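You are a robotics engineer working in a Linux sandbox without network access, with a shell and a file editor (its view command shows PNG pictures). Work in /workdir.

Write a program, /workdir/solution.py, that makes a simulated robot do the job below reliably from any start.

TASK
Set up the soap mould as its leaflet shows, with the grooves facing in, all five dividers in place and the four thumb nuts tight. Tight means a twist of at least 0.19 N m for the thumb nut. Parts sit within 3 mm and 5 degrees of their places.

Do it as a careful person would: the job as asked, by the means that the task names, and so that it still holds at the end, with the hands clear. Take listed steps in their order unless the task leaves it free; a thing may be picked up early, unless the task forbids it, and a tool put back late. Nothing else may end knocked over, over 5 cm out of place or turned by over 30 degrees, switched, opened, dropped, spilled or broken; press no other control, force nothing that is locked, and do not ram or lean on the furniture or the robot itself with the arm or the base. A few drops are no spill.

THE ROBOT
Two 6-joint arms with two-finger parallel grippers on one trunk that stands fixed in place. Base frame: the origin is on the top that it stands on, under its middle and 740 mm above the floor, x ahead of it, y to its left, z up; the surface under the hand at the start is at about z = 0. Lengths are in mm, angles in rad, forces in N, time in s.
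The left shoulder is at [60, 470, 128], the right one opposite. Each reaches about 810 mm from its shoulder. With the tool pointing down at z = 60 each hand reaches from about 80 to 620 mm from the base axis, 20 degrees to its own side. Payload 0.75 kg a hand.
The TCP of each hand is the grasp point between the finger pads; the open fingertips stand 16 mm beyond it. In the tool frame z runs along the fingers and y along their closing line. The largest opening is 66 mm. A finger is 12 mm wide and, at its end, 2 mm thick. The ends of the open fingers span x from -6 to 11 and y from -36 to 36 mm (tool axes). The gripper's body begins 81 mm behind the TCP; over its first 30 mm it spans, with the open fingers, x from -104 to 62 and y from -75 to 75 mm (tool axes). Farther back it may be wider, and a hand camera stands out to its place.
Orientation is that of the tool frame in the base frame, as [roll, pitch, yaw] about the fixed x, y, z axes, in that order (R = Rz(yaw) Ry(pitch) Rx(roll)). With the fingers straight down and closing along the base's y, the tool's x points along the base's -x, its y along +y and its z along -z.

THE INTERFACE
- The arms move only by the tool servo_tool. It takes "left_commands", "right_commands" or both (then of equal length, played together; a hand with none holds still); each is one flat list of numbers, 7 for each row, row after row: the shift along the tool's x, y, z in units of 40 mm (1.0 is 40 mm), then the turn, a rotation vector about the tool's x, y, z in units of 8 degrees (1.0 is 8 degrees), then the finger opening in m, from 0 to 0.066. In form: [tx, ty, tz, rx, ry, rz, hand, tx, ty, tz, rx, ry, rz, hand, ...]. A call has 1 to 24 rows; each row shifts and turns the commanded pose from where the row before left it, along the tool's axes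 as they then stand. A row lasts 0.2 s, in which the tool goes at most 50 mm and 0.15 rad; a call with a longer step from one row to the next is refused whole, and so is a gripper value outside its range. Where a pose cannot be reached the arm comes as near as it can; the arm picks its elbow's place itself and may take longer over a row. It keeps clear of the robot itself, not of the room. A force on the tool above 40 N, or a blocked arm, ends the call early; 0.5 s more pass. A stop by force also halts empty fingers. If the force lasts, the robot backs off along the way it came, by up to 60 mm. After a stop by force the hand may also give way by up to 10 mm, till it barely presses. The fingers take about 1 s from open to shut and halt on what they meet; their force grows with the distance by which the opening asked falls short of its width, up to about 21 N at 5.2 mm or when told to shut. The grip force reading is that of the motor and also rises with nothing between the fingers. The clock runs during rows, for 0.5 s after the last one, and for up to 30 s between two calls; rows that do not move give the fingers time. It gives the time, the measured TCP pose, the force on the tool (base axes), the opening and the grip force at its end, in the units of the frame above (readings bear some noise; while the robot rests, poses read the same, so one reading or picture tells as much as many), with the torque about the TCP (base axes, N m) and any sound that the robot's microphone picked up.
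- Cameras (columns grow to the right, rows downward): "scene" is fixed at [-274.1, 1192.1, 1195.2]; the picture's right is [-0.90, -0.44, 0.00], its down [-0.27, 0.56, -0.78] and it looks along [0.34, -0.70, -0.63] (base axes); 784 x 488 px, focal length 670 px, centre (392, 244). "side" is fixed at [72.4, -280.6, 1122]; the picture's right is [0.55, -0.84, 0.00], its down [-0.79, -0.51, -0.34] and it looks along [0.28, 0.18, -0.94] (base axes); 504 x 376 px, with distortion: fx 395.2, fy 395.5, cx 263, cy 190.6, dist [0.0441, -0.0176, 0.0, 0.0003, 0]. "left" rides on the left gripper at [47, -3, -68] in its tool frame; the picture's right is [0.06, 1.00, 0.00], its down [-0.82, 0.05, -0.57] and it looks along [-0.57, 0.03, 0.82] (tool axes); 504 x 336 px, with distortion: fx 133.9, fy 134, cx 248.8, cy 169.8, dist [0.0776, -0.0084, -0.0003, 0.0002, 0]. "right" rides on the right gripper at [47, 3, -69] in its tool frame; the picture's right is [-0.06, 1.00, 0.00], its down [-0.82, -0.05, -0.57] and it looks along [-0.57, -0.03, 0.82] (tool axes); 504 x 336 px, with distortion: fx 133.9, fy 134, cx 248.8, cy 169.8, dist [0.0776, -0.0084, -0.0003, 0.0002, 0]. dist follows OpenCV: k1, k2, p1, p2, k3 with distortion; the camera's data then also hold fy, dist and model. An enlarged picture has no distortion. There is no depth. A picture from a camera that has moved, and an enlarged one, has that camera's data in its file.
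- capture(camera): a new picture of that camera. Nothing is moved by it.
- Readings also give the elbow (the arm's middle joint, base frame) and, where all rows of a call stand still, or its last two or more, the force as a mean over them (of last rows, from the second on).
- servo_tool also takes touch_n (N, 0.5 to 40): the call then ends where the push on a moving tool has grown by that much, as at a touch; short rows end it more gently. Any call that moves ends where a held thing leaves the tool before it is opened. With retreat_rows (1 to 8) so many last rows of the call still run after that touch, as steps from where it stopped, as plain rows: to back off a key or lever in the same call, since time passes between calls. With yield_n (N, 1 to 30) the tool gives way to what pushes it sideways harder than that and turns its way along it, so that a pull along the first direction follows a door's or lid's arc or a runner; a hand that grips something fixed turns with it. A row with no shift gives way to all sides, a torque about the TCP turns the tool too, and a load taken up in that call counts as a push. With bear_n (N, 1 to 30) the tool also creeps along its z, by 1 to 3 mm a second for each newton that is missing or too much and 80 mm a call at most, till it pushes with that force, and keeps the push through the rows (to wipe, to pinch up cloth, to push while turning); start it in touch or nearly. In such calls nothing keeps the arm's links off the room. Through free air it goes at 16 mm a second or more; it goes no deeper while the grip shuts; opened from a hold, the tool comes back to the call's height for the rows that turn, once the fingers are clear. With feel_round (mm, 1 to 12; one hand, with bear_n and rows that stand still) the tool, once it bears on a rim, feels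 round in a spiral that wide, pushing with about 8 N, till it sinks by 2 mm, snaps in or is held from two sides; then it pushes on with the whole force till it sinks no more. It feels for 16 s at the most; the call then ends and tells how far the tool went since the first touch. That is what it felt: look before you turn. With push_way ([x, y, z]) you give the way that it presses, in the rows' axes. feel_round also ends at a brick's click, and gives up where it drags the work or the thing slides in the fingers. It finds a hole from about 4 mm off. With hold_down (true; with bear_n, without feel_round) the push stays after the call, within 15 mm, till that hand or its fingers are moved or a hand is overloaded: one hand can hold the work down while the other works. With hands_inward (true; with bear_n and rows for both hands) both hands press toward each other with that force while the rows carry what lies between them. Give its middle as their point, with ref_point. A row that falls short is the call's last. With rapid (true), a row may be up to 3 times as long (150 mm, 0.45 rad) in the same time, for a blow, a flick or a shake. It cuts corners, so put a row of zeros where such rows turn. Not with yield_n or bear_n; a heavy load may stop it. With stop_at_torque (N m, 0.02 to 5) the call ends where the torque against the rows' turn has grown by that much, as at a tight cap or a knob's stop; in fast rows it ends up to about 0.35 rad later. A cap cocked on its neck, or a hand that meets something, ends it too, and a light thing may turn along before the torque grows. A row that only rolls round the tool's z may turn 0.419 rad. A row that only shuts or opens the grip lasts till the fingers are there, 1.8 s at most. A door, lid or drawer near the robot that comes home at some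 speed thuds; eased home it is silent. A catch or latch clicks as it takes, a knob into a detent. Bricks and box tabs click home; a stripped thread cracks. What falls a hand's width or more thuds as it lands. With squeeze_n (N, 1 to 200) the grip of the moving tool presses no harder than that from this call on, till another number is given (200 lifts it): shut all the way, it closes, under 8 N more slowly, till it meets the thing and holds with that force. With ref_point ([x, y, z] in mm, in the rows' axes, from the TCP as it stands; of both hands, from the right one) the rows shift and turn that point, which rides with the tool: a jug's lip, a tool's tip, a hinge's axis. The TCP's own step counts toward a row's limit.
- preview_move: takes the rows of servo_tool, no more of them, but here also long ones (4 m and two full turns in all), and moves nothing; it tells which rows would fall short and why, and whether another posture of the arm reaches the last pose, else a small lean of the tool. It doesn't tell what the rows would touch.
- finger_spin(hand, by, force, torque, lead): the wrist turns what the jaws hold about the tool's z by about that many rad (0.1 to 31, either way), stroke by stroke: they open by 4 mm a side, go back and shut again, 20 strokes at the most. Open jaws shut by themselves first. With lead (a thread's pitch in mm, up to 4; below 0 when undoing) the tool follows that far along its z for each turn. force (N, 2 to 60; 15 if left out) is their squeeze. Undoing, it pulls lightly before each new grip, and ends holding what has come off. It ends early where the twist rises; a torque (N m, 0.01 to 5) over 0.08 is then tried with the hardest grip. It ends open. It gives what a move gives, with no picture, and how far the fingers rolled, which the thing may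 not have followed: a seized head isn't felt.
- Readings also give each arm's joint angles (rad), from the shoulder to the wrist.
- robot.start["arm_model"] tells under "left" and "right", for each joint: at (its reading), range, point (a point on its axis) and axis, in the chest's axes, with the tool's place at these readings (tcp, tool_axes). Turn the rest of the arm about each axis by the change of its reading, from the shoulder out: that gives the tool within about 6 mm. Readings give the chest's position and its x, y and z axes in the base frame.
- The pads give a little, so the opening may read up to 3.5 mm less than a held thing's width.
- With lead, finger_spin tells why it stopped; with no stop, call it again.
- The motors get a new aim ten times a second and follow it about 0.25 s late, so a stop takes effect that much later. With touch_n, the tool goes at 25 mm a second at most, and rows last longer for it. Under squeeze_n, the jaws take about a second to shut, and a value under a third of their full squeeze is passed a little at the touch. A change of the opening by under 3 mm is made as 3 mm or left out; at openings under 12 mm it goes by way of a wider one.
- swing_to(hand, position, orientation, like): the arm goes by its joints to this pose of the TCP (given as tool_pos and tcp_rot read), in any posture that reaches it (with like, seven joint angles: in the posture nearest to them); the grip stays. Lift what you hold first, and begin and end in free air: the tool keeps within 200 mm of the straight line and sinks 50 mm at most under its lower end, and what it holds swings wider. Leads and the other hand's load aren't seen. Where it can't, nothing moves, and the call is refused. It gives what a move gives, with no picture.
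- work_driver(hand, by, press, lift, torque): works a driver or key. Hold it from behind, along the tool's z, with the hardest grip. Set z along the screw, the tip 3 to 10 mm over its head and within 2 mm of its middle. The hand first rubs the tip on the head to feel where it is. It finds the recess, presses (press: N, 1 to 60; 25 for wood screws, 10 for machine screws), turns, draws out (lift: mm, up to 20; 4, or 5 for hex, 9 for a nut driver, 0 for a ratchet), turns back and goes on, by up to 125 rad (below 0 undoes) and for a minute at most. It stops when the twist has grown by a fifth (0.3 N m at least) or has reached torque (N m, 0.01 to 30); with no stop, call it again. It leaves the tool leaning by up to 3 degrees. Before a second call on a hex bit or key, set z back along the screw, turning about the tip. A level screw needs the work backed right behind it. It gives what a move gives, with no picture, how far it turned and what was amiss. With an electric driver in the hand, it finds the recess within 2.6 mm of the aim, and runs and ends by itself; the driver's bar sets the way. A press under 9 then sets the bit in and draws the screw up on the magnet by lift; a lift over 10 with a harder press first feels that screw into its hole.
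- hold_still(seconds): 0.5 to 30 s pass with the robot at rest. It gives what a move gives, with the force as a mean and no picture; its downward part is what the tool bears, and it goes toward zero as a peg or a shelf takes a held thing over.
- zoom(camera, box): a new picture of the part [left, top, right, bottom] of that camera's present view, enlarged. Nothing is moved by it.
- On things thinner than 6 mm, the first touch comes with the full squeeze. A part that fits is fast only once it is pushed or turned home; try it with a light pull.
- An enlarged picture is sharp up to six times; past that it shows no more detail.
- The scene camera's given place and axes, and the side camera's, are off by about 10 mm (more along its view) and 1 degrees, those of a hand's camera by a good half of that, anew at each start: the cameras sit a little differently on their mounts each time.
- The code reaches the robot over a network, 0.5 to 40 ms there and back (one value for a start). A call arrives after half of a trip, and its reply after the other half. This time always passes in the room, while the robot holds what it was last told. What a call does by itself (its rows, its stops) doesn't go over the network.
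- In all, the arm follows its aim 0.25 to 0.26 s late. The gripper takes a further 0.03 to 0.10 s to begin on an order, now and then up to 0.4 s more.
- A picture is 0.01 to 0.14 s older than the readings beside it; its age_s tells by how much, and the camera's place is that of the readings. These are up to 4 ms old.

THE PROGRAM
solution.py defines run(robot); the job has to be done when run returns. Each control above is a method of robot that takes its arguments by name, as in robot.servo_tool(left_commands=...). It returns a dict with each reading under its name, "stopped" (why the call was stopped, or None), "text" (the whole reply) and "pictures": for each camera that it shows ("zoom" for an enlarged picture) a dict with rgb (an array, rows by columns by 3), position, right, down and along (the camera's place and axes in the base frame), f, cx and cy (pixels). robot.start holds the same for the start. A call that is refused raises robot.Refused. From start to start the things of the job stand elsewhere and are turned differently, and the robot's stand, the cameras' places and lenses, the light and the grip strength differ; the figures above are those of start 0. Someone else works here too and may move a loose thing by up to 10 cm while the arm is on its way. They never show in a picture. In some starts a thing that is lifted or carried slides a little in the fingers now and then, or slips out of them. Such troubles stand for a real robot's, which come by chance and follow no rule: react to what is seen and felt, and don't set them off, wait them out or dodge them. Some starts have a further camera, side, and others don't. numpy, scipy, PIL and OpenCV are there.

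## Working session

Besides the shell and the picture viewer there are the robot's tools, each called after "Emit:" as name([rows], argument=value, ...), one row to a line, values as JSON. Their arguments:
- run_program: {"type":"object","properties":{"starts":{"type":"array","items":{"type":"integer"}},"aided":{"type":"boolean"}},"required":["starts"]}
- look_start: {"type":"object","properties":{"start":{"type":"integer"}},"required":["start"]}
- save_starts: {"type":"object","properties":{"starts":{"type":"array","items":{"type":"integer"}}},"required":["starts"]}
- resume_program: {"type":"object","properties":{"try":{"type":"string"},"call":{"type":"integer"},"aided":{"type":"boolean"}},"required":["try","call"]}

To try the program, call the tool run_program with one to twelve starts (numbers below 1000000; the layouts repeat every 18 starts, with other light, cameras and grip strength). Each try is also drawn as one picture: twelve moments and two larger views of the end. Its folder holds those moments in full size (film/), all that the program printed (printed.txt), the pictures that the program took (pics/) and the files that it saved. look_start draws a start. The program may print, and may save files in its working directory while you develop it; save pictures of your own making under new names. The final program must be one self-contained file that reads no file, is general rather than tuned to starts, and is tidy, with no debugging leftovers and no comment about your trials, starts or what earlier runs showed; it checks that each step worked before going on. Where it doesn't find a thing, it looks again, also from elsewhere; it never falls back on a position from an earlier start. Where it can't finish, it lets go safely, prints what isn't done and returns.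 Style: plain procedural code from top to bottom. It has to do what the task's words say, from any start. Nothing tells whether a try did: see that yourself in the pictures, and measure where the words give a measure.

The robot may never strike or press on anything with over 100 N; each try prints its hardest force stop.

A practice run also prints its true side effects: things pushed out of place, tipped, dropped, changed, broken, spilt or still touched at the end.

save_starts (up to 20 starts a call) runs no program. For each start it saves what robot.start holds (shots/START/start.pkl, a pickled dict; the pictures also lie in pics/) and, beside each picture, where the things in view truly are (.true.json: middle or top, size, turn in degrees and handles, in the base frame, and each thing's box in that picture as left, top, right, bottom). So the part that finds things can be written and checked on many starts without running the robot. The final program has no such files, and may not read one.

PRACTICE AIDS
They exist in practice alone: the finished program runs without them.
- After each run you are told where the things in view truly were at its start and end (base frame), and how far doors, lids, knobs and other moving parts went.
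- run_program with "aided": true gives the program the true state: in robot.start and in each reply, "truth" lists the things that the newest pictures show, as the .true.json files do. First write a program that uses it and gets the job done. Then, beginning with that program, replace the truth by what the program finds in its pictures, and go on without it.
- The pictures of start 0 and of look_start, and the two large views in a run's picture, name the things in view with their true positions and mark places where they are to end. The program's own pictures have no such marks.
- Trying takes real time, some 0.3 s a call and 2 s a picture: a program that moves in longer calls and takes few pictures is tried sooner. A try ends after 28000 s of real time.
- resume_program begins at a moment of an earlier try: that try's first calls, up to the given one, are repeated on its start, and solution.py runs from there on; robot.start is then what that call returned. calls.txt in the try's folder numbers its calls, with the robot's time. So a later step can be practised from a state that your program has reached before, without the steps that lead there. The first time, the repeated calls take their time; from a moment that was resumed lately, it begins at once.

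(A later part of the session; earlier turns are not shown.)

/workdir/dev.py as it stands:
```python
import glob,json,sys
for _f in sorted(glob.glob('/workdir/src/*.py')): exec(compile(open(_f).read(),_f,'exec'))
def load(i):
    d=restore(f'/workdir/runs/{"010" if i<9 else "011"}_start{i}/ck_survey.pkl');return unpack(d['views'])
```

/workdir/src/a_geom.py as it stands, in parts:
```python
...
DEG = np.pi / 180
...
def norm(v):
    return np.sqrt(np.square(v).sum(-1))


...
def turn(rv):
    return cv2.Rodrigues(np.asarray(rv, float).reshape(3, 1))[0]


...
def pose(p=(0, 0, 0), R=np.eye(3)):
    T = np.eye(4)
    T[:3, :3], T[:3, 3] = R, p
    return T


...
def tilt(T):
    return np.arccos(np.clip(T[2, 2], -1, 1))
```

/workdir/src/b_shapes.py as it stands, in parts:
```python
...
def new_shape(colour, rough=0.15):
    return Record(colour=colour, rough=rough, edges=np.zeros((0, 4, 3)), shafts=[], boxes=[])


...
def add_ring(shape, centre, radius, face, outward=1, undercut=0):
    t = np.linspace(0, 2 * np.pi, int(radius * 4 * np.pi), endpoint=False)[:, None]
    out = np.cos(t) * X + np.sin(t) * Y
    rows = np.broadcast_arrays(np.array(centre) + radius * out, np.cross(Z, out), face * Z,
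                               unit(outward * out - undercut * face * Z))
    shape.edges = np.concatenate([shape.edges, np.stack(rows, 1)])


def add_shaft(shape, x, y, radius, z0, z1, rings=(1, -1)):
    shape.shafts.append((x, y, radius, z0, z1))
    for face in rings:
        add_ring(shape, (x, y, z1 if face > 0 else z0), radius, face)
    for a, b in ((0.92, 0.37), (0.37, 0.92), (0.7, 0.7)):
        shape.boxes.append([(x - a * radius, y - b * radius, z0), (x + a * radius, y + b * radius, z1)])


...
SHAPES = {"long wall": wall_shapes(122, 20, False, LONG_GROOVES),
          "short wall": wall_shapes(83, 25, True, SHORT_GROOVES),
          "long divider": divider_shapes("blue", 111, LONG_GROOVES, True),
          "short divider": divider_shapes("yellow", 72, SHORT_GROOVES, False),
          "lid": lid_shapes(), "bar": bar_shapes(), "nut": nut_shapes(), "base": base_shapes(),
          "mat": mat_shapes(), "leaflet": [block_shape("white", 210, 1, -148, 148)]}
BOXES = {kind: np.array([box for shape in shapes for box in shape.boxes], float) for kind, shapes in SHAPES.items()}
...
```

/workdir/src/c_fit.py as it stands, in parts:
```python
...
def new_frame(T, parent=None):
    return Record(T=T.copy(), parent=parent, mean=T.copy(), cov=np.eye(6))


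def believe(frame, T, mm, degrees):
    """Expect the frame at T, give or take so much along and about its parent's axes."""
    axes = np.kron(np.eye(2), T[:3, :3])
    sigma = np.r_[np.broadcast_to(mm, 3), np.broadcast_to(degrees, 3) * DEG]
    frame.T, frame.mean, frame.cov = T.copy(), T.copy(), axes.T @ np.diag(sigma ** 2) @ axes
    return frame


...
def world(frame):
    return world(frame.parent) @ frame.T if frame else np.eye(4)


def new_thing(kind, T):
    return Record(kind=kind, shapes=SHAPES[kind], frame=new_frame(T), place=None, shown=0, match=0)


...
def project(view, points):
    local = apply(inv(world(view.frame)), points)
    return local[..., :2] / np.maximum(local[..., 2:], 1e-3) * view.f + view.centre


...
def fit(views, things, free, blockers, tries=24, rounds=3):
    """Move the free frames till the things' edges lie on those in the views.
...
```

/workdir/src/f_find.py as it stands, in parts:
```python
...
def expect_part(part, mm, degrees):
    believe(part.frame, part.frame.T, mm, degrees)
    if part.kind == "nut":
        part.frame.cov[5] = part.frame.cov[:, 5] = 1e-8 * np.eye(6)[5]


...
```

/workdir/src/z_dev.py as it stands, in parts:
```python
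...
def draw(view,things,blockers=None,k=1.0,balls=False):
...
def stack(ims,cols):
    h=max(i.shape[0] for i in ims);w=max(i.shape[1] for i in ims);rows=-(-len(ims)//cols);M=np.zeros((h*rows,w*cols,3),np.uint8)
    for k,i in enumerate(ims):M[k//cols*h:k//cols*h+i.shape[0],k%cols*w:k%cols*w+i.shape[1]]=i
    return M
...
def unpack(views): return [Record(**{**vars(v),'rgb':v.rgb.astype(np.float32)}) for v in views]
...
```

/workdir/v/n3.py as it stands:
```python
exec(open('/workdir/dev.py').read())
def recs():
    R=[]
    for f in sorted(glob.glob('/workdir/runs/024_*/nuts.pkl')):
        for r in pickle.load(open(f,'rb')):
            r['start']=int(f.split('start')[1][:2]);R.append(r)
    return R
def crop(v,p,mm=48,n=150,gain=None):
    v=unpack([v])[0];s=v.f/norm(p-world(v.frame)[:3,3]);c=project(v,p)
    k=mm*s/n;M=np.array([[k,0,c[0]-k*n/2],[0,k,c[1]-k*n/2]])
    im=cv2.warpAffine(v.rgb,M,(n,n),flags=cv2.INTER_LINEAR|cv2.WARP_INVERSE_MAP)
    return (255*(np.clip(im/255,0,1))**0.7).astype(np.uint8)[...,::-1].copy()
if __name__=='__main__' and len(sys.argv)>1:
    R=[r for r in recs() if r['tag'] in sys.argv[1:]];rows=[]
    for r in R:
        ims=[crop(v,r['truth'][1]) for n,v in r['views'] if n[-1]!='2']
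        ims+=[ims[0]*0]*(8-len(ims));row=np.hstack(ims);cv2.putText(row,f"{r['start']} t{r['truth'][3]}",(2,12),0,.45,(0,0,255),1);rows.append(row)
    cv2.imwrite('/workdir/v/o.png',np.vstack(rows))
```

View /workdir/v/o.png

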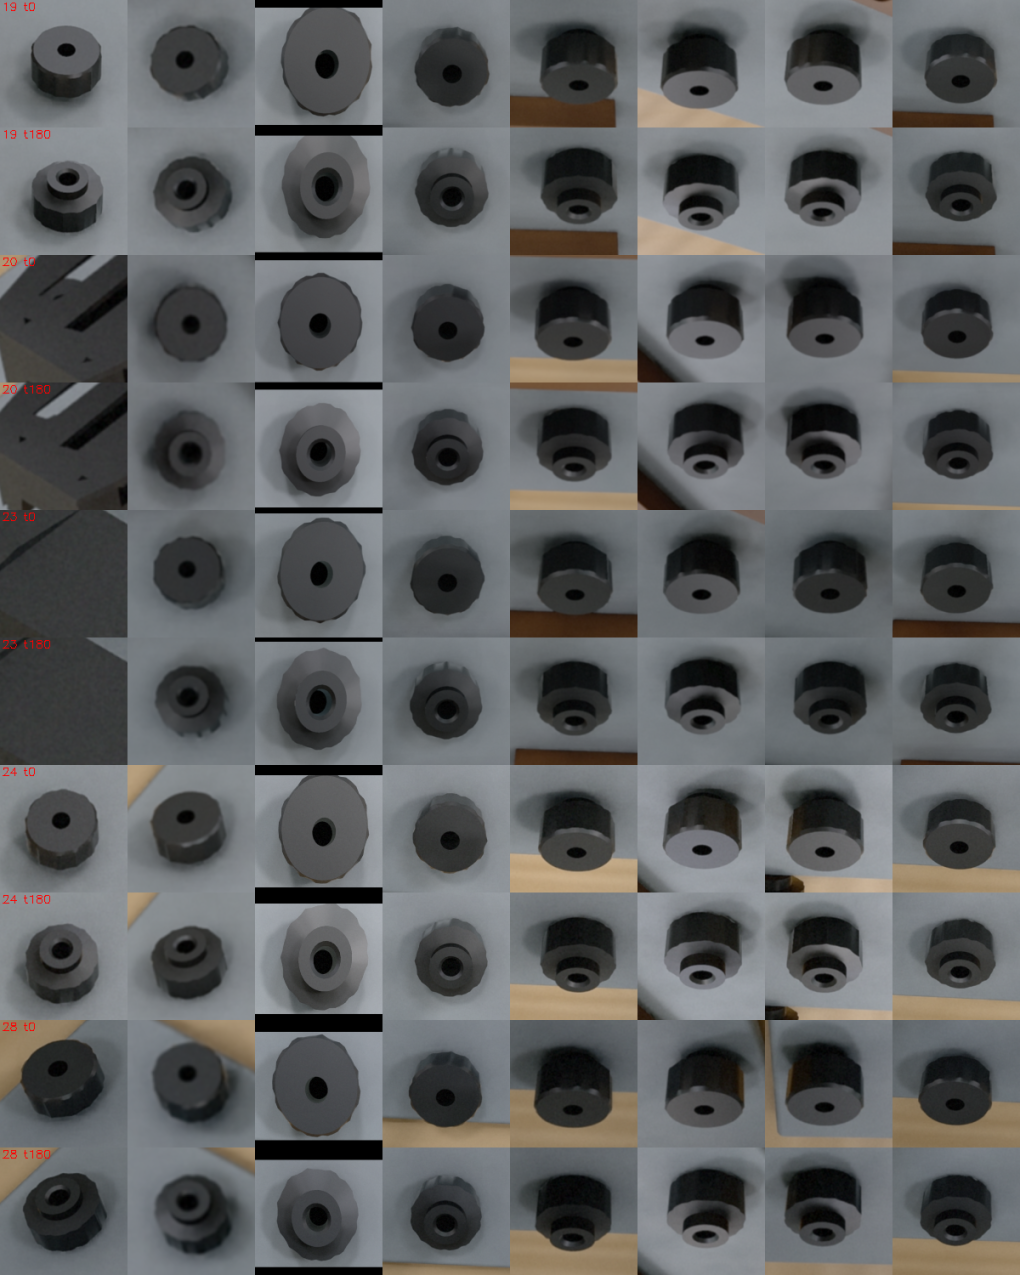

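```bash
cd /workdir && cat > v/n4.py <<'E'
import sys
_a=sys.argv;sys.argv=_a[:1]
exec(open('/workdir/v/n3.py').read());sys.argv=_a
cv2.setNumThreads(1)
def small(v,p,mm=70):
    v=unpack([v])[0];s=v.f/norm(p-world(v.frame)[:3,3]);c=project(v,p);h=mm*s/2
    lo=np.clip(c-h,0,v.size).astype(int);hi=np.clip(c+h,0,v.size).astype(int)
    v.rgb=v.rgb[lo[1]:hi[1],lo[0]:hi[0]].copy();v.centre=v.centre-lo;v.size=hi-lo;v.frame=new_frame(world(v.frame));return v
def prep():
    G=[]
    for r in recs():
        p=r['truth'][1];V=[(n,small(v,p)) for n,v in r['views']]
        V=[(n,v) for n,v in V if v.size.min()>20]
        G.append(dict(start=r['start'],tag=r['tag'],p=p,t=r['truth'][3],V=V,tool=r.get('tool'),C=[v.frame.T.copy() for n,v in V]))
    return G
def mfit(V,T,mm,deg,tries,rounds=3,s=0.8):
    n=new_thing('nut',T);expect_part(n,mm,deg);keep=[v.frame.T for v in V]
    free=[believe(v.frame,v.frame.T,s,0.02) for v in V]
    fit(V,[n],[n.frame]+free,[n],tries,rounds)
    n.C=[v.frame.T for v in V]
    for v,T in zip(V,keep): v.frame.T=T
    return n
if __name__=='__main__' and 'prep' in sys.argv:
    G=prep()
    for g in G:
        V=[v for n,v in g['V'] if n[-1]!='2' and n!='held10']
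        c=[mfit(V,pose(g['p'],turn(az*DEG*Z)@turn(g['t']*DEG*Y)),1.5,6,8) for az in (range(0,360,30) if 3<g['t']<177 else [0])]
        c.sort(key=lambda n:-n.match);g['T']=c[0].frame.T
        print(g['start'],g['tag'],g['t'],round(tilt(g['T'])/DEG),(g['T'][:3,3]-g['p']).round(1),[round(n.match,2) for n in c[:3]],flush=True)
    pickle.dump(G,open('/workdir/v/nutG.pkl','wb'))
E
time python v/n4.py prep | cut -c1-110; ls -la v/nutG.pkl
```

```text
19 odd 46 46 [0.6 1.5 0.8] [0.35, 0.34, 0.22]
19 upright 0 0 [-0.3  1.4  1.6] [0.39]
19 held0a 0 1 [-0.7  1.4 -0.5] [0.35]
19 held0b 90 90 [-0.7  0.7  1.3] [0.47, 0.39, 0.21]
19 flip0 90 90 [0.  1.6 1. ] [0.45, 0.26, 0.22]
19 held1a 90 91 [-1.1  0.9  0.2] [0.3, 0.24, 0.24]
19 held1b 179 177 [-0.7  1.2  1.2] [0.27]
19 flip1 180 180 [-1.1  1.4  1.4] [0.35]
20 odd 18 18 [ 1. -0. -0.] [0.37, 0.37, 0.37]
20 odd 90 90 [0.4 0.1 0.6] [0.35, 0.34, 0.24]
20 upright 0 1 [ 0.6 -0.1  1. ] [0.42]
20 held0a 1 1 [ 0.5 -0.8 -0.1] [0.3]
20 held0b 90 90 [ 0.8 -0.3  1. ] [0.38, 0.14, 0.1]
20 flip0 90 90 [ 0.6  0.1 -0.3] [0.44, 0.27, 0.23]
20 held1a 90 94 [ 0.3 -1.1 -0.2] [0.3, 0.25, 0.23]
20 held1b 179 177 [ 0.7 -0.2  1.1] [0.3]
20 flip1 180 180 [1.  0.1 0.8] [0.38]
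23 odd 40 40 [0.4 0.7 0.2] [0.37, 0.37, 0.37]
23 upright 0 1 [-0.4  0.3  1.3] [0.38]
23 held0a 1 1 [-0.3 -0.2  0.1] [0.31]
23 held0b 90 90 [ 0.1 -0.2  1.2] [0.45, 0.21, 0.12]
23 flip0 90 90 [-0.3 -0.   0.6] [0.4, 0.4, 0.25]
23 held1a 90 91 [-0.6 -0.8  0.5] [0.27, 0.24, 0.21]
23 held1b 180 179 [-0.2 -0.   1.9] [0.28]
23 flip1 180 180 [ 0.  -0.   1.1] [0.35]
24 odd 49 50 [0.8 1.2 0.5] [0.36, 0.36, 0.36]
24 upright 0 1 [0.5 1.1 1.2] [0.4]
24 held0a 0 0 [0.5 0.7 0. ] [0.31]
24 held0b 89 90 [0.6 0.9 0.7] [0.36, 0.14, 0.13]
24 flip0 90 90 [0.2 1.  0.7] [0.44, 0.22, 0.12]
24 held1a 90 90 [ 0.2 -0.2 -0. ] [0.29, 0.2, 0.2]
24 held1b 179 176 [0.3 0.6 0.7] [0.25]
24 flip1 180 180 [0.7 1.5 1.1] [0.34]
28 odd 90 90 [ 0.6 -0.3  0.4] [0.36, 0.36, 0.24]
28 upright 0 0 [ 0.5 -0.3  1.3] [0.4]
28 held0a 1 1 [ 0.4 -0.9 -0.3] [0.25]
28 held0b 90 89 [ 0.5 -0.1  0.9] [0.36, 0.35, 0.11]
28 flip0 90 90 [ 0.8 -0.6  0.7] [0.42, 0.42, 0.24]
28 held1a 90 84 [ 1.6  1.6 -0.7] [0.32, 0.3, 0.26]
28 held1b 179 179 [ 0.9 -0.6  0.8] [0.35]
28 flip1 180 179 [ 1.  -0.2  1.1] [0.36]
31 odd 40 40 [ 0.9 -0.   0.4] [0.39, 0.39, 0.39]
31 odd 53 53 [ 1.9 -0.1  0.7] [0.41, 0.4, 0.4]
31 odd 0 1 [ 1.5 -0.   0.8] [0.36]
31 upright 0 0 [ 0.4 -0.3  1.2] [0.44]
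31 held0a 0 1 [ 0.4 -0.2  0.3] [0.28]
31 held0b 89 89 [ 1.  -0.4  0.7] [0.36, 0.15, 0.13]
31 flip0 90 90 [ 0.4 -0.3  0.6] [0.43, 0.42, 0.25]
31 held1a 90 91 [ 0.3 -1.3  0.7] [0.32, 0.31, 0.23]
31 held1b 179 180 [ 1.5 -0.6  1.5] [0.37]
31 flip1 180 179 [ 0.5 -0.5  1. ] [0.39]
32 odd 90 90 [ 0.7 -0.4 -0.3] [0.32, 0.32, 0.24]
32 upright 0 0 [ 0.8 -0.6  1.1] [0.39]
32 held0a 0 1 [ 0.1 -0.8  0.3] [0.3]
32 held0b 89 89 [ 0.5 -0.5  0.3] [0.41, 0.4, 0.17]
32 flip0 90 90 [ 1.4 -0.4  0.3] [0.41, 0.4, 0.26]
32 held1a 90 94 [ 0.4 -0.9 -0.1] [0.27, 0.26, 0.23]
32 held1b 179 178 [ 0.2 -0.9  0.7] [0.28]
32 flip1 180 179 [ 0.3 -0.7  0.8] [0.34]
34 odd 19 19 [ 0.8 -0.4  0.9] [0.36, 0.36, 0.36]
34 odd 17 17 [1.  0.1 0.7] [0.38, 0.37, 0.37]
34 upright 0 1 [0.1 0.2 1.5] [0.43]
34 held0a 0 1 [ 0.6 -0.2  0.3] [0.32]
34 held0b 89 90 [0.8 0.5 0.6] [0.38, 0.37, 0.12]
34 flip0 90 90 [ 0.4 -0.1  0.9] [0.45, 0.44, 0.28]
34 held1a 90 94 [ 0.3 -0.3  0. ] [0.34, 0.32, 0.27]
34 held1b 179 177 [0.4 0.1 1.2] [0.24]
34 flip1 180 180 [-0.1 -0.1  1.2] [0.35]
-rw-r--r-- 1 agent agent 559198442 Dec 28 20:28 v/nutG.pkl
real	0m31.687s
user	0m59.830s
sys	0m1.142s
```

```bash
cd /workdir && cat > v/n5.py <<'E'
exec(open('/workdir/v/n4.py').read().split("if __name__")[0])
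G=pickle.load(open('/workdir/v/nutG.pkl','rb'))
for g in G:
    g['V']=[(n,v) for n,v in g['V'] if n in ('scene','side','top','hover','low','mid','held')]
pickle.dump(G,open('/workdir/v/nutG.pkl','wb'))
def mk(R=12.6,z1=7.6,z0=-2.9,Rt=12,rb=7.25,rh=3.3,rc=4.5,zj=-3.3,zt=8,zb=-8,rough=0.3):
    shape=new_shape("black",rough=rough)
    add_shaft(shape,0,0,R,z0,z1,rings=(-1,))
    add_shaft(shape,0,0,rb,zb,zj,rings=(-1,))
    add_ring(shape,(0,0,zt),Rt,1);add_ring(shape,(0,0,zt),rh,1,undercut=3)
    add_ring(shape,(0,0,zb),rc,-1,undercut=3)
    add_ring(shape,(0,0,zj),rb+0.2,-1,undercut=3)
    SHAPES['nut']=[shape];BOXES['nut']=np.array(shape.boxes,float)
def score(**k):
    mk(**k);s=0;N=[]
    for g in G[::2]:
        if 'held' in g['tag']: continue
        V=[v for n,v in g['V'] if n in ('hover','low','mid')]
        n=mfit(V,g['T'],.5,.7,1,2);s+=n.match;N.append((V,n))
    return s/len(N),N
if 'opt' in sys.argv:
    p=dict(R=12.6,z1=7.6,z0=-2.9,Rt=12,rb=7.25,rh=3.3,rc=4.5,zj=-3.3,zt=8,zb=-8)
    for it in range(2):
        for k in p:
            c=[(round(score(**{**p,k:p[k]+d})[0],4),round(p[k]+d,2)) for d in np.array((-4,-2,-1,0,1,2,4))*(.25/(1+it))];p[k]=float(max(c)[1]);print(k,*[f'{b}:{a:.3f}' for a,b in c],flush=True)
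        print(p)
    s,N=score(**p);ims=[]
    for V,n in N[:12]:
        for v,C in list(zip(V,n.C))[:3]:
            v.frame.T=C;k=4.6/(v.f/norm(n.frame.T[:3,3]-C[:3,3]))*1.4
            im=draw(v,[n],[n],k=k);c=(project(v,n.frame.T[:3,3])*k).astype(int);ims.append(im[max(c[1]-120,0):c[1]+120,max(c[0]-120,0):c[0]+120])
    cv2.imwrite('v/o.jpg',stack(ims,6))
E
time python v/n5.py opt
```

```text
R 11.6:0.278 12.1:0.326 12.35:0.348 12.6:0.365 12.85:0.369 13.1:0.358 13.6:0.301
z1 6.6:0.367 7.1:0.368 7.35:0.368 7.6:0.369 7.85:0.369 8.1:0.369 8.6:0.349
z0 -3.9:0.358 -3.4:0.363 -3.15:0.368 -2.9:0.369 -2.65:0.365 -2.4:0.356 -1.9:0.334
Rt 11.0:0.312 11.5:0.347 11.75:0.361 12.0:0.369 12.25:0.367 12.5:0.357 13.0:0.334
rb 6.25:0.341 6.75:0.356 7.0:0.364 7.25:0.369 7.5:0.367 7.75:0.363 8.25:0.341
rh 2.3:0.354 2.8:0.362 3.05:0.367 3.3:0.369 3.55:0.365 3.8:0.358 4.3:0.342
rc 3.5:0.368 4.0:0.370 4.25:0.371 4.5:0.369 4.75:0.366 5.0:0.362 5.5:0.354
zj -4.3:0.370 -3.8:0.374 -3.55:0.373 -3.3:0.371 -3.05:0.369 -2.8:0.368 -2.3:0.382
zt 7.0:0.314 7.5:0.348 7.75:0.368 8.0:0.382 8.25:0.383 8.5:0.380 9.0:0.367
zb -9.0:0.352 -8.5:0.370 -8.25:0.378 -8.0:0.383 -7.75:0.382 -7.5:0.378 -7.0:0.359
{'R': 12.85, 'z1': 8.1, 'z0': -2.9, 'Rt': 12.0, 'rb': 7.25, 'rh': 3.3, 'rc': 4.25, 'zj': -2.3, 'zt': 8.25, 'zb': -8.0}
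R 12.35:0.364 12.6:0.379 12.72:0.383 12.85:0.383 12.98:0.379 13.1:0.370 13.35:0.342
z1 7.6:0.382 7.85:0.382 7.98:0.383 8.1:0.383 8.22:0.383 8.35:0.383 8.6:0.376
z0 -3.4:0.374 -3.15:0.381 -3.02:0.383 -2.9:0.383 -2.78:0.382 -2.65:0.380 -2.4:0.357
Rt 11.5:0.366 11.75:0.378 11.88:0.382 12.0:0.383 12.12:0.382 12.25:0.379 12.5:0.368
rb 6.75:0.368 7.0:0.376 7.12:0.380 7.25:0.383 7.38:0.385 7.5:0.384 7.75:0.379
rh 2.8:0.378 3.05:0.383 3.18:0.385 3.3:0.385 3.42:0.384 3.55:0.381 3.8:0.374
rc 3.75:0.383 4.0:0.384 4.12:0.385 4.25:0.385 4.38:0.384 4.5:0.383 4.75:0.379
zj -2.8:0.369 -2.55:0.385 -2.42:0.385 -2.3:0.385 -2.17:0.385 -2.05:0.385 -1.8:0.385
zt 7.75:0.362 8.0:0.377 8.12:0.385 8.25:0.385 8.38:0.384 8.5:0.382 8.75:0.376
zb -8.5:0.371 -8.25:0.380 -8.12:0.383 -8.0:0.385 -7.88:0.385 -7.75:0.385 -7.5:0.380
{'R': 12.72, 'z1': 8.35, 'z0': -2.9, 'Rt': 12.0, 'rb': 7.38, 'rh': 3.3, 'rc': 4.25, 'zj': -2.3, 'zt': 8.25, 'zb': -7.88}
real	1m20.382s
user	2m38.472s
sys	0m0.471s
```

View /workdir/v/o.jpg

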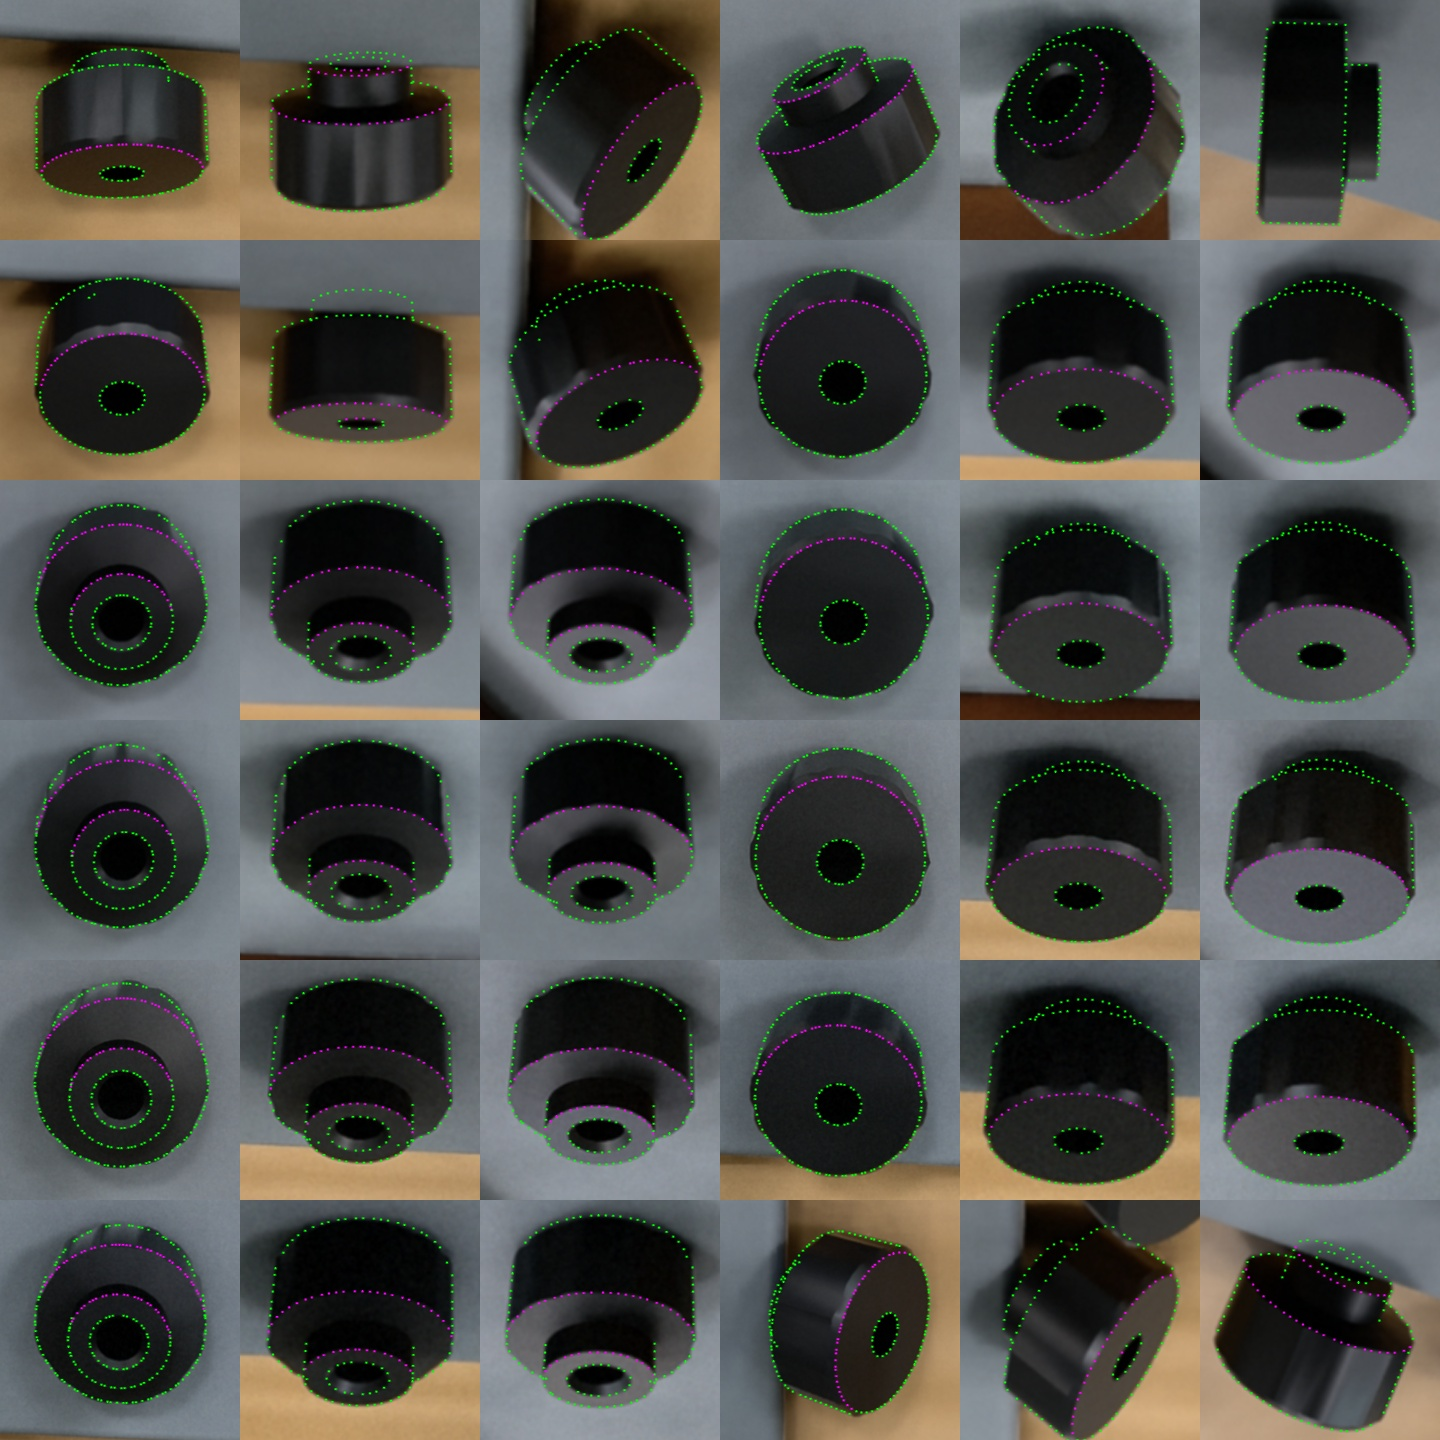

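```bash
cd /workdir && sed -i 's/^pickle.dump(G.*$//' v/n5.py && cat > v/n6.py <<'E'
exec(open('/workdir/v/n5.py').read().split("if 'opt'")[0])
mk(R=12.7,z1=7.8,z0=-2.9,Rt=12,rb=7.35,rh=3.25,rc=4.25,zj=-3.8,zt=8.2,zb=-8)
rng=np.random.default_rng(1)
def pick(g,names):
    out=[];pool=list(g['V'])
    for nm in names:
        c=[i for i,(n,v) in enumerate(pool) if n==nm]
        if c: out.append(pool.pop(c[0])[1])
    return out
sets={'hover':['hover'],'h+l':['hover','low'],'h+2l':['hover','low','low'],'2l':['low','low'],'2m':['hover','mid'],'held':['held']}
for nm in sys.argv[1:]:
    names=sets[nm];res=[];t0=time.process_time()
    for g in G:
        if ('held' in g['tag'])!=(nm=='held'): continue
        V=pick(g,names);p=g['T'][:3,3]+rng.normal(0,1.5,3)
        H=[]
        for yaw,lean in [(0,0),(0,180)]+list(product(range(0,360,45),(45,90,135))):
            n=mfit(V,pose(p,turn(yaw*DEG*Z)@turn(lean*DEG*Y)),3,14,8)
            n=mfit(V,n.frame.T,1.5,6,4,2)
            H.append((np.degrees(np.arccos(np.clip(n.frame.T[:3,2]@g['T'][:3,2],-1,1))),n.match,n.shown))
        H=np.array(H);row=[g['start'],g['t']]
        for c in (None,0,.1,.15,.2):
            s=H[:,1] if c is None else (H[:,1]-c)*H[:,2]
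            good=s[H[:,0]<10].max(initial=1e-3);bad=s[H[:,0]>25].max()
            row.append(bad/good)
        res.append(row+[H[H[:,1].argmax(),0],H[:,1].max()])
    res=np.array(res);print(nm,f'{(time.process_time()-t0)/len(res):.1f}s','worst bad/good',res[:,2:7].max(0),'median',np.median(res[:,2:7],0),'fails',(res[:,2:7]>1).sum(0),'err',np.percentile(res[:,7],[50,90,100]),'match',res[:,8].min())
    print(res[np.argsort(-res[:,4])[:4]],flush=True)
E
export OMP_NUM_THREADS=1 OPENBLAS_NUM_THREADS=1; (python v/n6.py hover h+2l held > v/a.txt &  python v/n6.py h+l 2l 2m > v/b.txt; wait); cat v/a.txt v/b.txt
```

```text
hover 0.7s worst bad/good [1.14 1.   0.85 0.75 0.84] median [0.79 0.68 0.64 0.61 0.52] fails [8 1 0 0 0] err [  0.69 174.28 175.41] match 0.22926495568065286
[[31.   40.    0.78  0.99  0.85  0.75  0.61  0.34  0.47]
 [20.   18.    0.64  1.    0.83  0.69  0.5   0.57  0.42]
 [32.   90.    0.95  0.82  0.78  0.73  0.5   1.06  0.23]
 [20.   90.    0.95  0.78  0.76  0.74  0.68  0.67  0.28]]
h+2l 1.5s worst bad/good [0.91 0.83 0.75 0.7  0.6 ] median [0.66 0.69 0.51 0.39 0.26] fails [0 0 0 0 0] err [0.35 0.7  0.84] match 0.25140954360543877
[[28.   90.    0.88  0.8   0.75  0.7   0.6   0.26  0.32]
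 [28.   90.    0.72  0.83  0.72  0.63  0.49  0.18  0.39]
 [32.   90.    0.91  0.73  0.68  0.62  0.44  0.34  0.25]
 [32.   90.    0.76  0.75  0.65  0.56  0.39  0.32  0.34]]
held 0.7s worst bad/good [  234.69 60297.87 31920.41 20070.41 17663.96] median [0.82 0.64 0.51 0.44 0.32] fails [11  2  2  2  6] err [  0.8  177.43 178.6 ] match 0.2346852611831319
[[   24.     179.     234.69 60297.87 31920.41 20070.41  8220.41   152.33     0.23]
 [   32.      90.       1.85     0.9      1.4      3.69 17663.96   176.06     0.32]
 [   28.      90.       0.79     1.2      0.91     0.83     0.7      4.05     0.37]
 [   31.      90.       1.44     0.78     0.83     0.99     1.46   178.52     0.37]]
h+l 1.0s worst bad/good [1.11 0.86 0.89 0.98 1.42] median [0.69 0.69 0.57 0.52 0.37] fails [2 0 0 0 1] err [  0.34   0.92 171.03] match 0.25172634914818265
[[ 32.    90.     1.11   0.82   0.89   0.98   1.42 168.54   0.25]
 [ 20.    90.     1.08   0.79   0.82   0.87   0.97 171.03   0.28]
 [ 20.    18.     0.61   0.86   0.68   0.53   0.31   0.2    0.4 ]
 [ 32.    90.     0.89   0.7    0.67   0.64   0.59   0.35   0.35]]
2l 0.9s worst bad/good [0.96 0.9  0.8  0.78 0.73] median [0.6  0.66 0.43 0.29 0.11] fails [0 0 0 0 0] err [0.42 0.66 1.14] match 0.2698958285182367
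[[32.   90.    0.83  0.9   0.8   0.71  0.52  0.25  0.3 ]
 [32.   90.    0.96  0.82  0.8   0.78  0.73  0.53  0.27]
 [23.   90.    0.8   0.83  0.72  0.61  0.37  0.22  0.29]
 [28.   90.    0.88  0.75  0.7   0.65  0.54  0.53  0.3 ]]
2m 1.1s worst bad/good [1.   0.94 0.75 0.75 0.75] median [0.7  0.68 0.61 0.55 0.41] fails [0 0 0 0 0] err [0.42 0.84 1.36] match 0.23178693189883137
[[20.   90.    1.    0.75  0.75  0.75  0.75  0.62  0.28]
 [28.   90.    0.82  0.81  0.75  0.69  0.61  1.36  0.37]
 [24.    0.    0.64  0.94  0.73  0.56  0.33  0.32  0.42]
 [20.    0.    0.62  0.93  0.72  0.55  0.31  0.38  0.42]]
```

```bash
cd /workdir && export OMP_NUM_THREADS=1 OPENBLAS_NUM_THREADS=1; sed 's/rounds=3,s=0.8/rounds=3,s=0.01/' v/n4.py > v/n4b.py; sed 's/n4.py/n4b.py/' v/n5.py > v/n5b.py; sed 's/n5.py/n5b.py/' v/n6.py > v/n6b.py; python v/n6b.py h+2l 2l | grep -v "^ *\[" ; for s in 31 34; do echo == $s; grep -nE -B9 -A3 "LOST|held thing" runs/023_start$s/log.txt | sed 's/np.float64//g' | cut -c1-200; done
```

```text
h+2l 1.4s worst bad/good [0.96 0.93 0.77 0.73 0.56] median [0.63 0.69 0.49 0.3  0.1 ] fails [0 0 0 0 0] err [0.38 0.84 1.32] match 0.2304798495323188
2l 0.8s worst bad/good [1.01 0.91 0.8  0.81 0.85] median [0.6  0.66 0.41 0.27 0.08] fails [1 0 0 0 0] err [  0.42   1.81 172.62] match 0.23657867414331543
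== 31
491-[114 c783] inspect short divider:0.45/428 mat:0.33/119 base:0.36/184 long divider:0.19/195 short wall:0.18/301 right d[-0.4  0.2 -0.4 -0.1 -0.3  0. ] part d[-0.2  0.  -0.4 -0.1  0.4  0.4]
492-   ledge 15 15 1.2 [  1.3 -11.2]
493-      lower -2 [1.2 1.  2.6] [-2.6, -4.1, 6.8]
494-      move [-0.5  0.7 -5.7] 0.39
495-[115 c791] inspect short divider:0.71/379 mat:0.40/132 base:0.40/193 right d[ 0.3 -0.   0.5 -0.  -0.3  0.1] part d[ 0.1  0.5  0.4 -0.1  2.  -0.2]
496-   left 1.0 4.0 truth [ 1. 53. 43.] y179 t1 est-truth [-0.  -0.1  0.7] y179.4 t2.4
497-      move [-0.8  0.7  1.7] 0.36
498-[116 c797] inspect short divider:0.65/377 mat:0.40/137 base:0.36/247 right d[ 0.4 -0.4  0.4 -0.2 -0.2  0.1] part d[ 0.  -0.4  0.3  0.3  0.2 -0.1]
499-   left 1.0 4.5 truth [ 1. 53. 43.] y179 t1 est-truth [-0.1  0.2  1. ] y179.3 t2.7
500:   LOST short divider
501-      travel [-0.5 -0.2  7.9] 1.12
502-      travel [  0.8   1.4 -11. ] 1.39
503-[117 c810] hand base:0.33/23 mat:0.68/81 left d[-0.7 -1.5  0.   0.1 -0.1 -0.2]
--
885-   nut 0.6 in hand [ 0.9 -0.2 12.8] truth [ -80. -112.   97.] y104 t0 est-truth [-0.  -1.4  0.6] y-0.6 t0.3
886-   STOPPED stopped in row 3 (right hand): the torque grew by the amount asked; the commanded pose is now the measured one [-1.5, -0.1, 0.5] [ -81.14 -113.61  109.46]
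887-[233 c1622] inspect mat:0.21/11 lid:0.01/46 long wall:0.00/3 right d[ 0.2  0.1 -0.4  0.1 -0.  -0. ] part d[ 0.7  0.5 -0.  -0.3  0.3  0. ]
888-      move [0.5 1.  8.1] 1.41
889-   nut 0.6 in hand [ 3.1  0.8 23.9] truth [ -80. -112.   97.] y103 t0 est-truth [ 0.2 -1.2  0.5] y-0.6 t0.4
890-   TWIST 0.0 [0.1  0.12 0.13 0.11] [] [ -83.96 -115.32  122.64]
891-[234 c1635] inspect mat:0.38/21 lid:0.01/49 right d[ 0.2  0.2 -0.7  0.1  0.1 -0.1] part d[ 0.4  0.4  0.1 -0.3  0.3  0. ]
892-      move [0.1 2.6 1.4] 0.75
893-   nut 0.7 in hand [ 0.2 -0.7 15.7] truth [ -80. -112.   97.] y103 t0 est-truth [ 0.  -1.3  0.6] y-0.6 t0.4
894:   STOPPED stopped in row 20 (right hand): the held thing left the tool; the commanded pose is now the measured one [0.7, 3.2, 2.3] [ -76.51 -127.76  114.18]
895-[235 c1644] inspect mat:0.42/112 base:0.34/260 lid:0.10/45 bar:0.06/25 long wall:0.20/32 right d[ 1.3  0.3 -0.8  0.1  0.1 -0. ] part d[ 0.4  0.   0.8 -0.1  0.1 -0. ]
896-      move [1.  1.6 6.8] 1.18
897-   nut 1.4 in hand [ 3.7 -0.1 21.8] truth [ -80. -111.   97.] y94 t0 est-truth [ 0.2 -2.   1.4] y-0.7 t0.2
== 34
425-[100 c671] inspect lid:0.38/320 mat:0.39/49 base:0.53/41 left d[-0.2 -0.2 -0.   0.1 -0.  -0.1] part d[ 0.4  0.2 -0.1  0.1  0.1  0.1]
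426-      move [ 0.5 -0.7 -0.3] 0.52
427-      move [ 0.2 -0.6 -0.9] 0.37
428-   at grip [ 0.4  0.6  0.8  0.1 -0.2  0.3] truth [-83. 343.  32.] y161 t0 est-truth [-1.1 -0.1 -0.6] y160.6 t0.1
429-   closed 29.1 30.4
430-      move [-1.6  2.1 -1.3] 0.44
431-CHECKPOINT lid call 676 t 753.6 real 2341 cpu 103
432-[101 c681] inspect lid:0.37/861 mat:0.40/339 base:0.44/149 left d[-0.2  0.  -0.3  0.1  0.  -0. ] part d[-0.2 -0.1 -0.4 -0.   0.  -0.1]
433-CARRY lid 1.2 l[x0 l24]>goal(-0,-0,82 y-90 t0)
434:   STOPPED stopped in row 5 (left hand): the held thing left the tool; the commanded pose is now the measured one [-0.3, -0.7, 0.0] [-83.47 344.78 160.98]
435-      travel [-82.2 343.1  24. ] 109.64
436:   LOST lid
437-      travel [-0.8  0.   3.1] 1.0
438-      travel [-38.1  36.3  -5.4] 0.26
439-[102 c695] hand base:0.41/27 long wall:0.12/3 mat:0.59/110 left d[-0.4 -0.9 -0.2  0.  -0.  -0.1]
--
609-   TWIST 0.186 [0.11 0.11 0.09 0.12] [0.12 0.12 0.19 0.14 0.17 0.18 0.13 0.19] [-69.71 121.28 111.77]
610-      move [ 0.1 -1.3 10.7] 1.59
611-[154 c1043] inspect mat:0.40/483 base:0.38/453 long wall:0.18/27 short wall:0.20/234 left d[-1.2 -1.4 -0.4 -0.5  0.2 -0.1] part d[ 0.3 -0.1  0.8  0.1  0.1 -0. ]
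612-[155 c1043] inspectP mat:0.40/483 base:0.38/453 long wall:0.18/27 short wall:0.20/234 left d[-1.2 -1.4 -0.5 -0.5  0.2 -0.1] part d[ 0.4  0.   0.8  1.2  0.3 -0. ]
613-CHECKPOINT nut call 1044 t 1157.3 real 3599 cpu 152
614-PLAN nut [264.6  332.14   9.01] 3.3 l[x0 l24]>rest(-35,35,85 y-90 t0) r[x-1 l0]>goal(73,-113,97 y-1 t0)
615-      travel [-2.8  3.3  1.3] 0.74
616-[156 c1051] inspect nut:0.00/186 mat:0.52/384 left d[-0.7 -0.4  0.3  0.  -0.   0. ] part d[-0.4 -0.1 -0.4 -0.1 -0.5 -0. ]
617-[157 c1051] inspectP nut:0.00/190 mat:0.52/384 left d[-0.7 -0.4  0.3  0.  -0.   0. ] part d[-0.3 -0.3  0.2  2.3 -8.9  0.2]
618:   LOST nut
619-      travel [ 0.6 -1.8  5.4] 1.58
620-      travel [-19.3  29.6 -10. ] 1.27
621-[158 c1063] hand base:0.40/58 mat:0.47/69 left d[-0.1 -0.8  0.4 -0.  -0.1 -0. ]
```

```bash
cd /workdir && python - <<'E'
import glob,re,numpy as np
E=[];H=[]
for f in sorted(glob.glob('runs/02[13]_start*/log.txt')):
    L=open(f).read().split('\n')
    for i,l in enumerate(L):
        if 'STOPPED' in l and 'torque' in l:
            for m in L[i+1:i+4]:
                if m.strip().startswith('move'): E.append([float(x) for x in re.search(r'\[(.*)\]',m).group(1).split()]);break
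                if m.startswith('   nut'): E.append([np.nan]*3);break
        if l.startswith('   nut '):
            H.append([float(x) for x in re.search(r'in hand \[(.*?)\]',l).group(1).split()]+['STOPPED' in ' '.join(L[i-4:i])])
E=np.array(E);print(len(E),np.isnan(E[:,0]).sum(),np.nanmean(E,0),np.nanstd(E,0));print(np.sort(E[~np.isnan(E[:,0]),2]))
H=np.array(H)
for k in (0,1): print(k,(H[:,3]==k).sum(),np.percentile(H[H[:,3]==k,:3],[1,5,25,50,75,95,99],axis=0).T)
E
sed -n '868,890p' runs/023_start31/log.txt | cut -c1-190
```

```text
91 62 [ 1.37931034 -0.11724138  9.14827586] [0.92713103 2.01922979 3.31585748]
[ 2.5  2.8  3.1  3.6  4.5  4.8  4.8  8.1  8.2  8.5  8.6  9.3 10.6 10.8
 10.9 10.9 11.1 11.3 11.4 11.4 11.5 11.5 11.6 11.8 12.  12.2 12.4 12.5
 12.6]
0 644 [[-0.757 -0.1    0.3    0.7    1.1    3.1    3.5  ]
 [-1.257 -0.8   -0.4    0.     0.3    0.785  1.2  ]
 [11.172 12.315 13.3   14.6   16.1   17.885 19.114]]
1 89 [[ 2.14   2.5    2.9    3.2    3.6    4.52   4.812]
 [-1.412 -1.1   -0.5   -0.1    0.3    0.7    1.024]
 [12.596 13.04  14.8   16.    19.1   26.66  27.416]]
[226 c1570] inspect mat:0.38/21 lid:0.01/48 right d[ 0.3  0.2 -1.   0.1  0.1  0. ] part d[ 0.6  0.5 -0.9 -0.2  0.2 -0. ]
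   nut 3.8 in hand [ 1.6  0.3 14.1] truth [ -79. -112.  100.] y-92 t0 est-truth [-0.4 -0.9  0.8] y-0.6 t0.3
[227 c1579] inspect mat:0.38/20 lid:0.01/48 right d[ 0.5 -0.  -1.1  0.1  0.1 -0. ] part d[ 0.5  0.6 -0.9 -0.2  0.2 -0. ]
   nut 3.0 in hand [ 0.2 -0.2 14.9] truth [ -80. -112.  100.] y-41 t0 est-truth [ 0.4 -0.9 -0. ] y-0.6 t0.3
[228 c1585] inspect mat:0.39/18 lid:0.01/49 right d[ 0.3 -0.  -1.   0.1  0.1 -0. ] part d[ 0.5  0.6 -0.9 -0.2  0.3  0. ]
   nut 2.1 in hand [ 0.3 -0.1 15.6] truth [ -80. -112.   99.] y12 t0 est-truth [ 0.2 -1.   0.1] y-0.6 t0.4
[229 c1592] inspect mat:0.40/20 lid:0.01/50 right d[ 0.3  0.1 -1.   0.1  0.1 -0. ] part d[ 0.5  0.5 -0.8 -0.3  0.3 -0. ]
   nut 1.3 in hand [ 0.7 -0.5 16.1] truth [ -80. -112.   98.] y64 t0 est-truth [ 0.1 -1.1  0.3] y-0.6 t0.4
[230 c1599] inspect mat:0.36/19 lid:0.01/49 right d[ 0.1 -0.1 -1.1  0.1  0.   0. ] part d[ 0.5  0.5 -0.8 -0.2  0.2 -0. ]
   nut 0.5 in hand [ 0.1 -0.2 16.8] truth [ -80. -112.   97.] y116 t0 est-truth [ 0.1 -1.3  0.5] y-0.6 t0.3
   STOPPED stopped in row 3 (right hand): the torque grew by the amount asked; the commanded pose is now the measured one [1.5, 4.7, 2.1] [ -79.89 -112.93  114.01]
[231 c1604] inspect mat:0.26/13 lid:0.01/46 right d[ 0.1  0.1 -0.3  0.1 -0.1  0. ] part d[ 0.6  0.5 -0.1 -0.3  0.3  0. ]
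      move [ 1.4  3.2 10.9] 1.64
   nut 0.4 in hand [ 2.7  0.1 25.9] truth [ -80. -112.   97.] y104 t0 est-truth [ 0.1 -1.2  0.4] y-0.6 t0.4
   TWIST 0.0 [0.14 0.09 0.16 0.07] [] [ -83.37 -115.05  123.36]
[232 c1615] inspect mat:0.35/26 lid:0.01/50 right d[ 0.1  0.1 -0.9  0.1  0.1 -0. ] part d[ 0.4  0.4  0.2 -0.2  0.3 -0. ]
      move [-1.9  0.7 -0.9] 0.34
   nut 0.6 in hand [ 0.9 -0.2 12.8] truth [ -80. -112.   97.] y104 t0 est-truth [-0.  -1.4  0.6] y-0.6 t0.3
   STOPPED stopped in row 3 (right hand): the torque grew by the amount asked; the commanded pose is now the measured one [-1.5, -0.1, 0.5] [ -81.14 -113.61  109.46]
[233 c1622] inspect mat:0.21/11 lid:0.01/46 long wall:0.00/3 right d[ 0.2  0.1 -0.4  0.1 -0.  -0. ] part d[ 0.7  0.5 -0.  -0.3  0.3  0. ]
      move [0.5 1.  8.1] 1.41
   nut 0.6 in hand [ 3.1  0.8 23.9] truth [ -80. -112.   97.] y103 t0 est-truth [ 0.2 -1.2  0.5] y-0.6 t0.4
   TWIST 0.0 [0.1  0.12 0.13 0.11] [] [ -83.96 -115.32  122.64]
```

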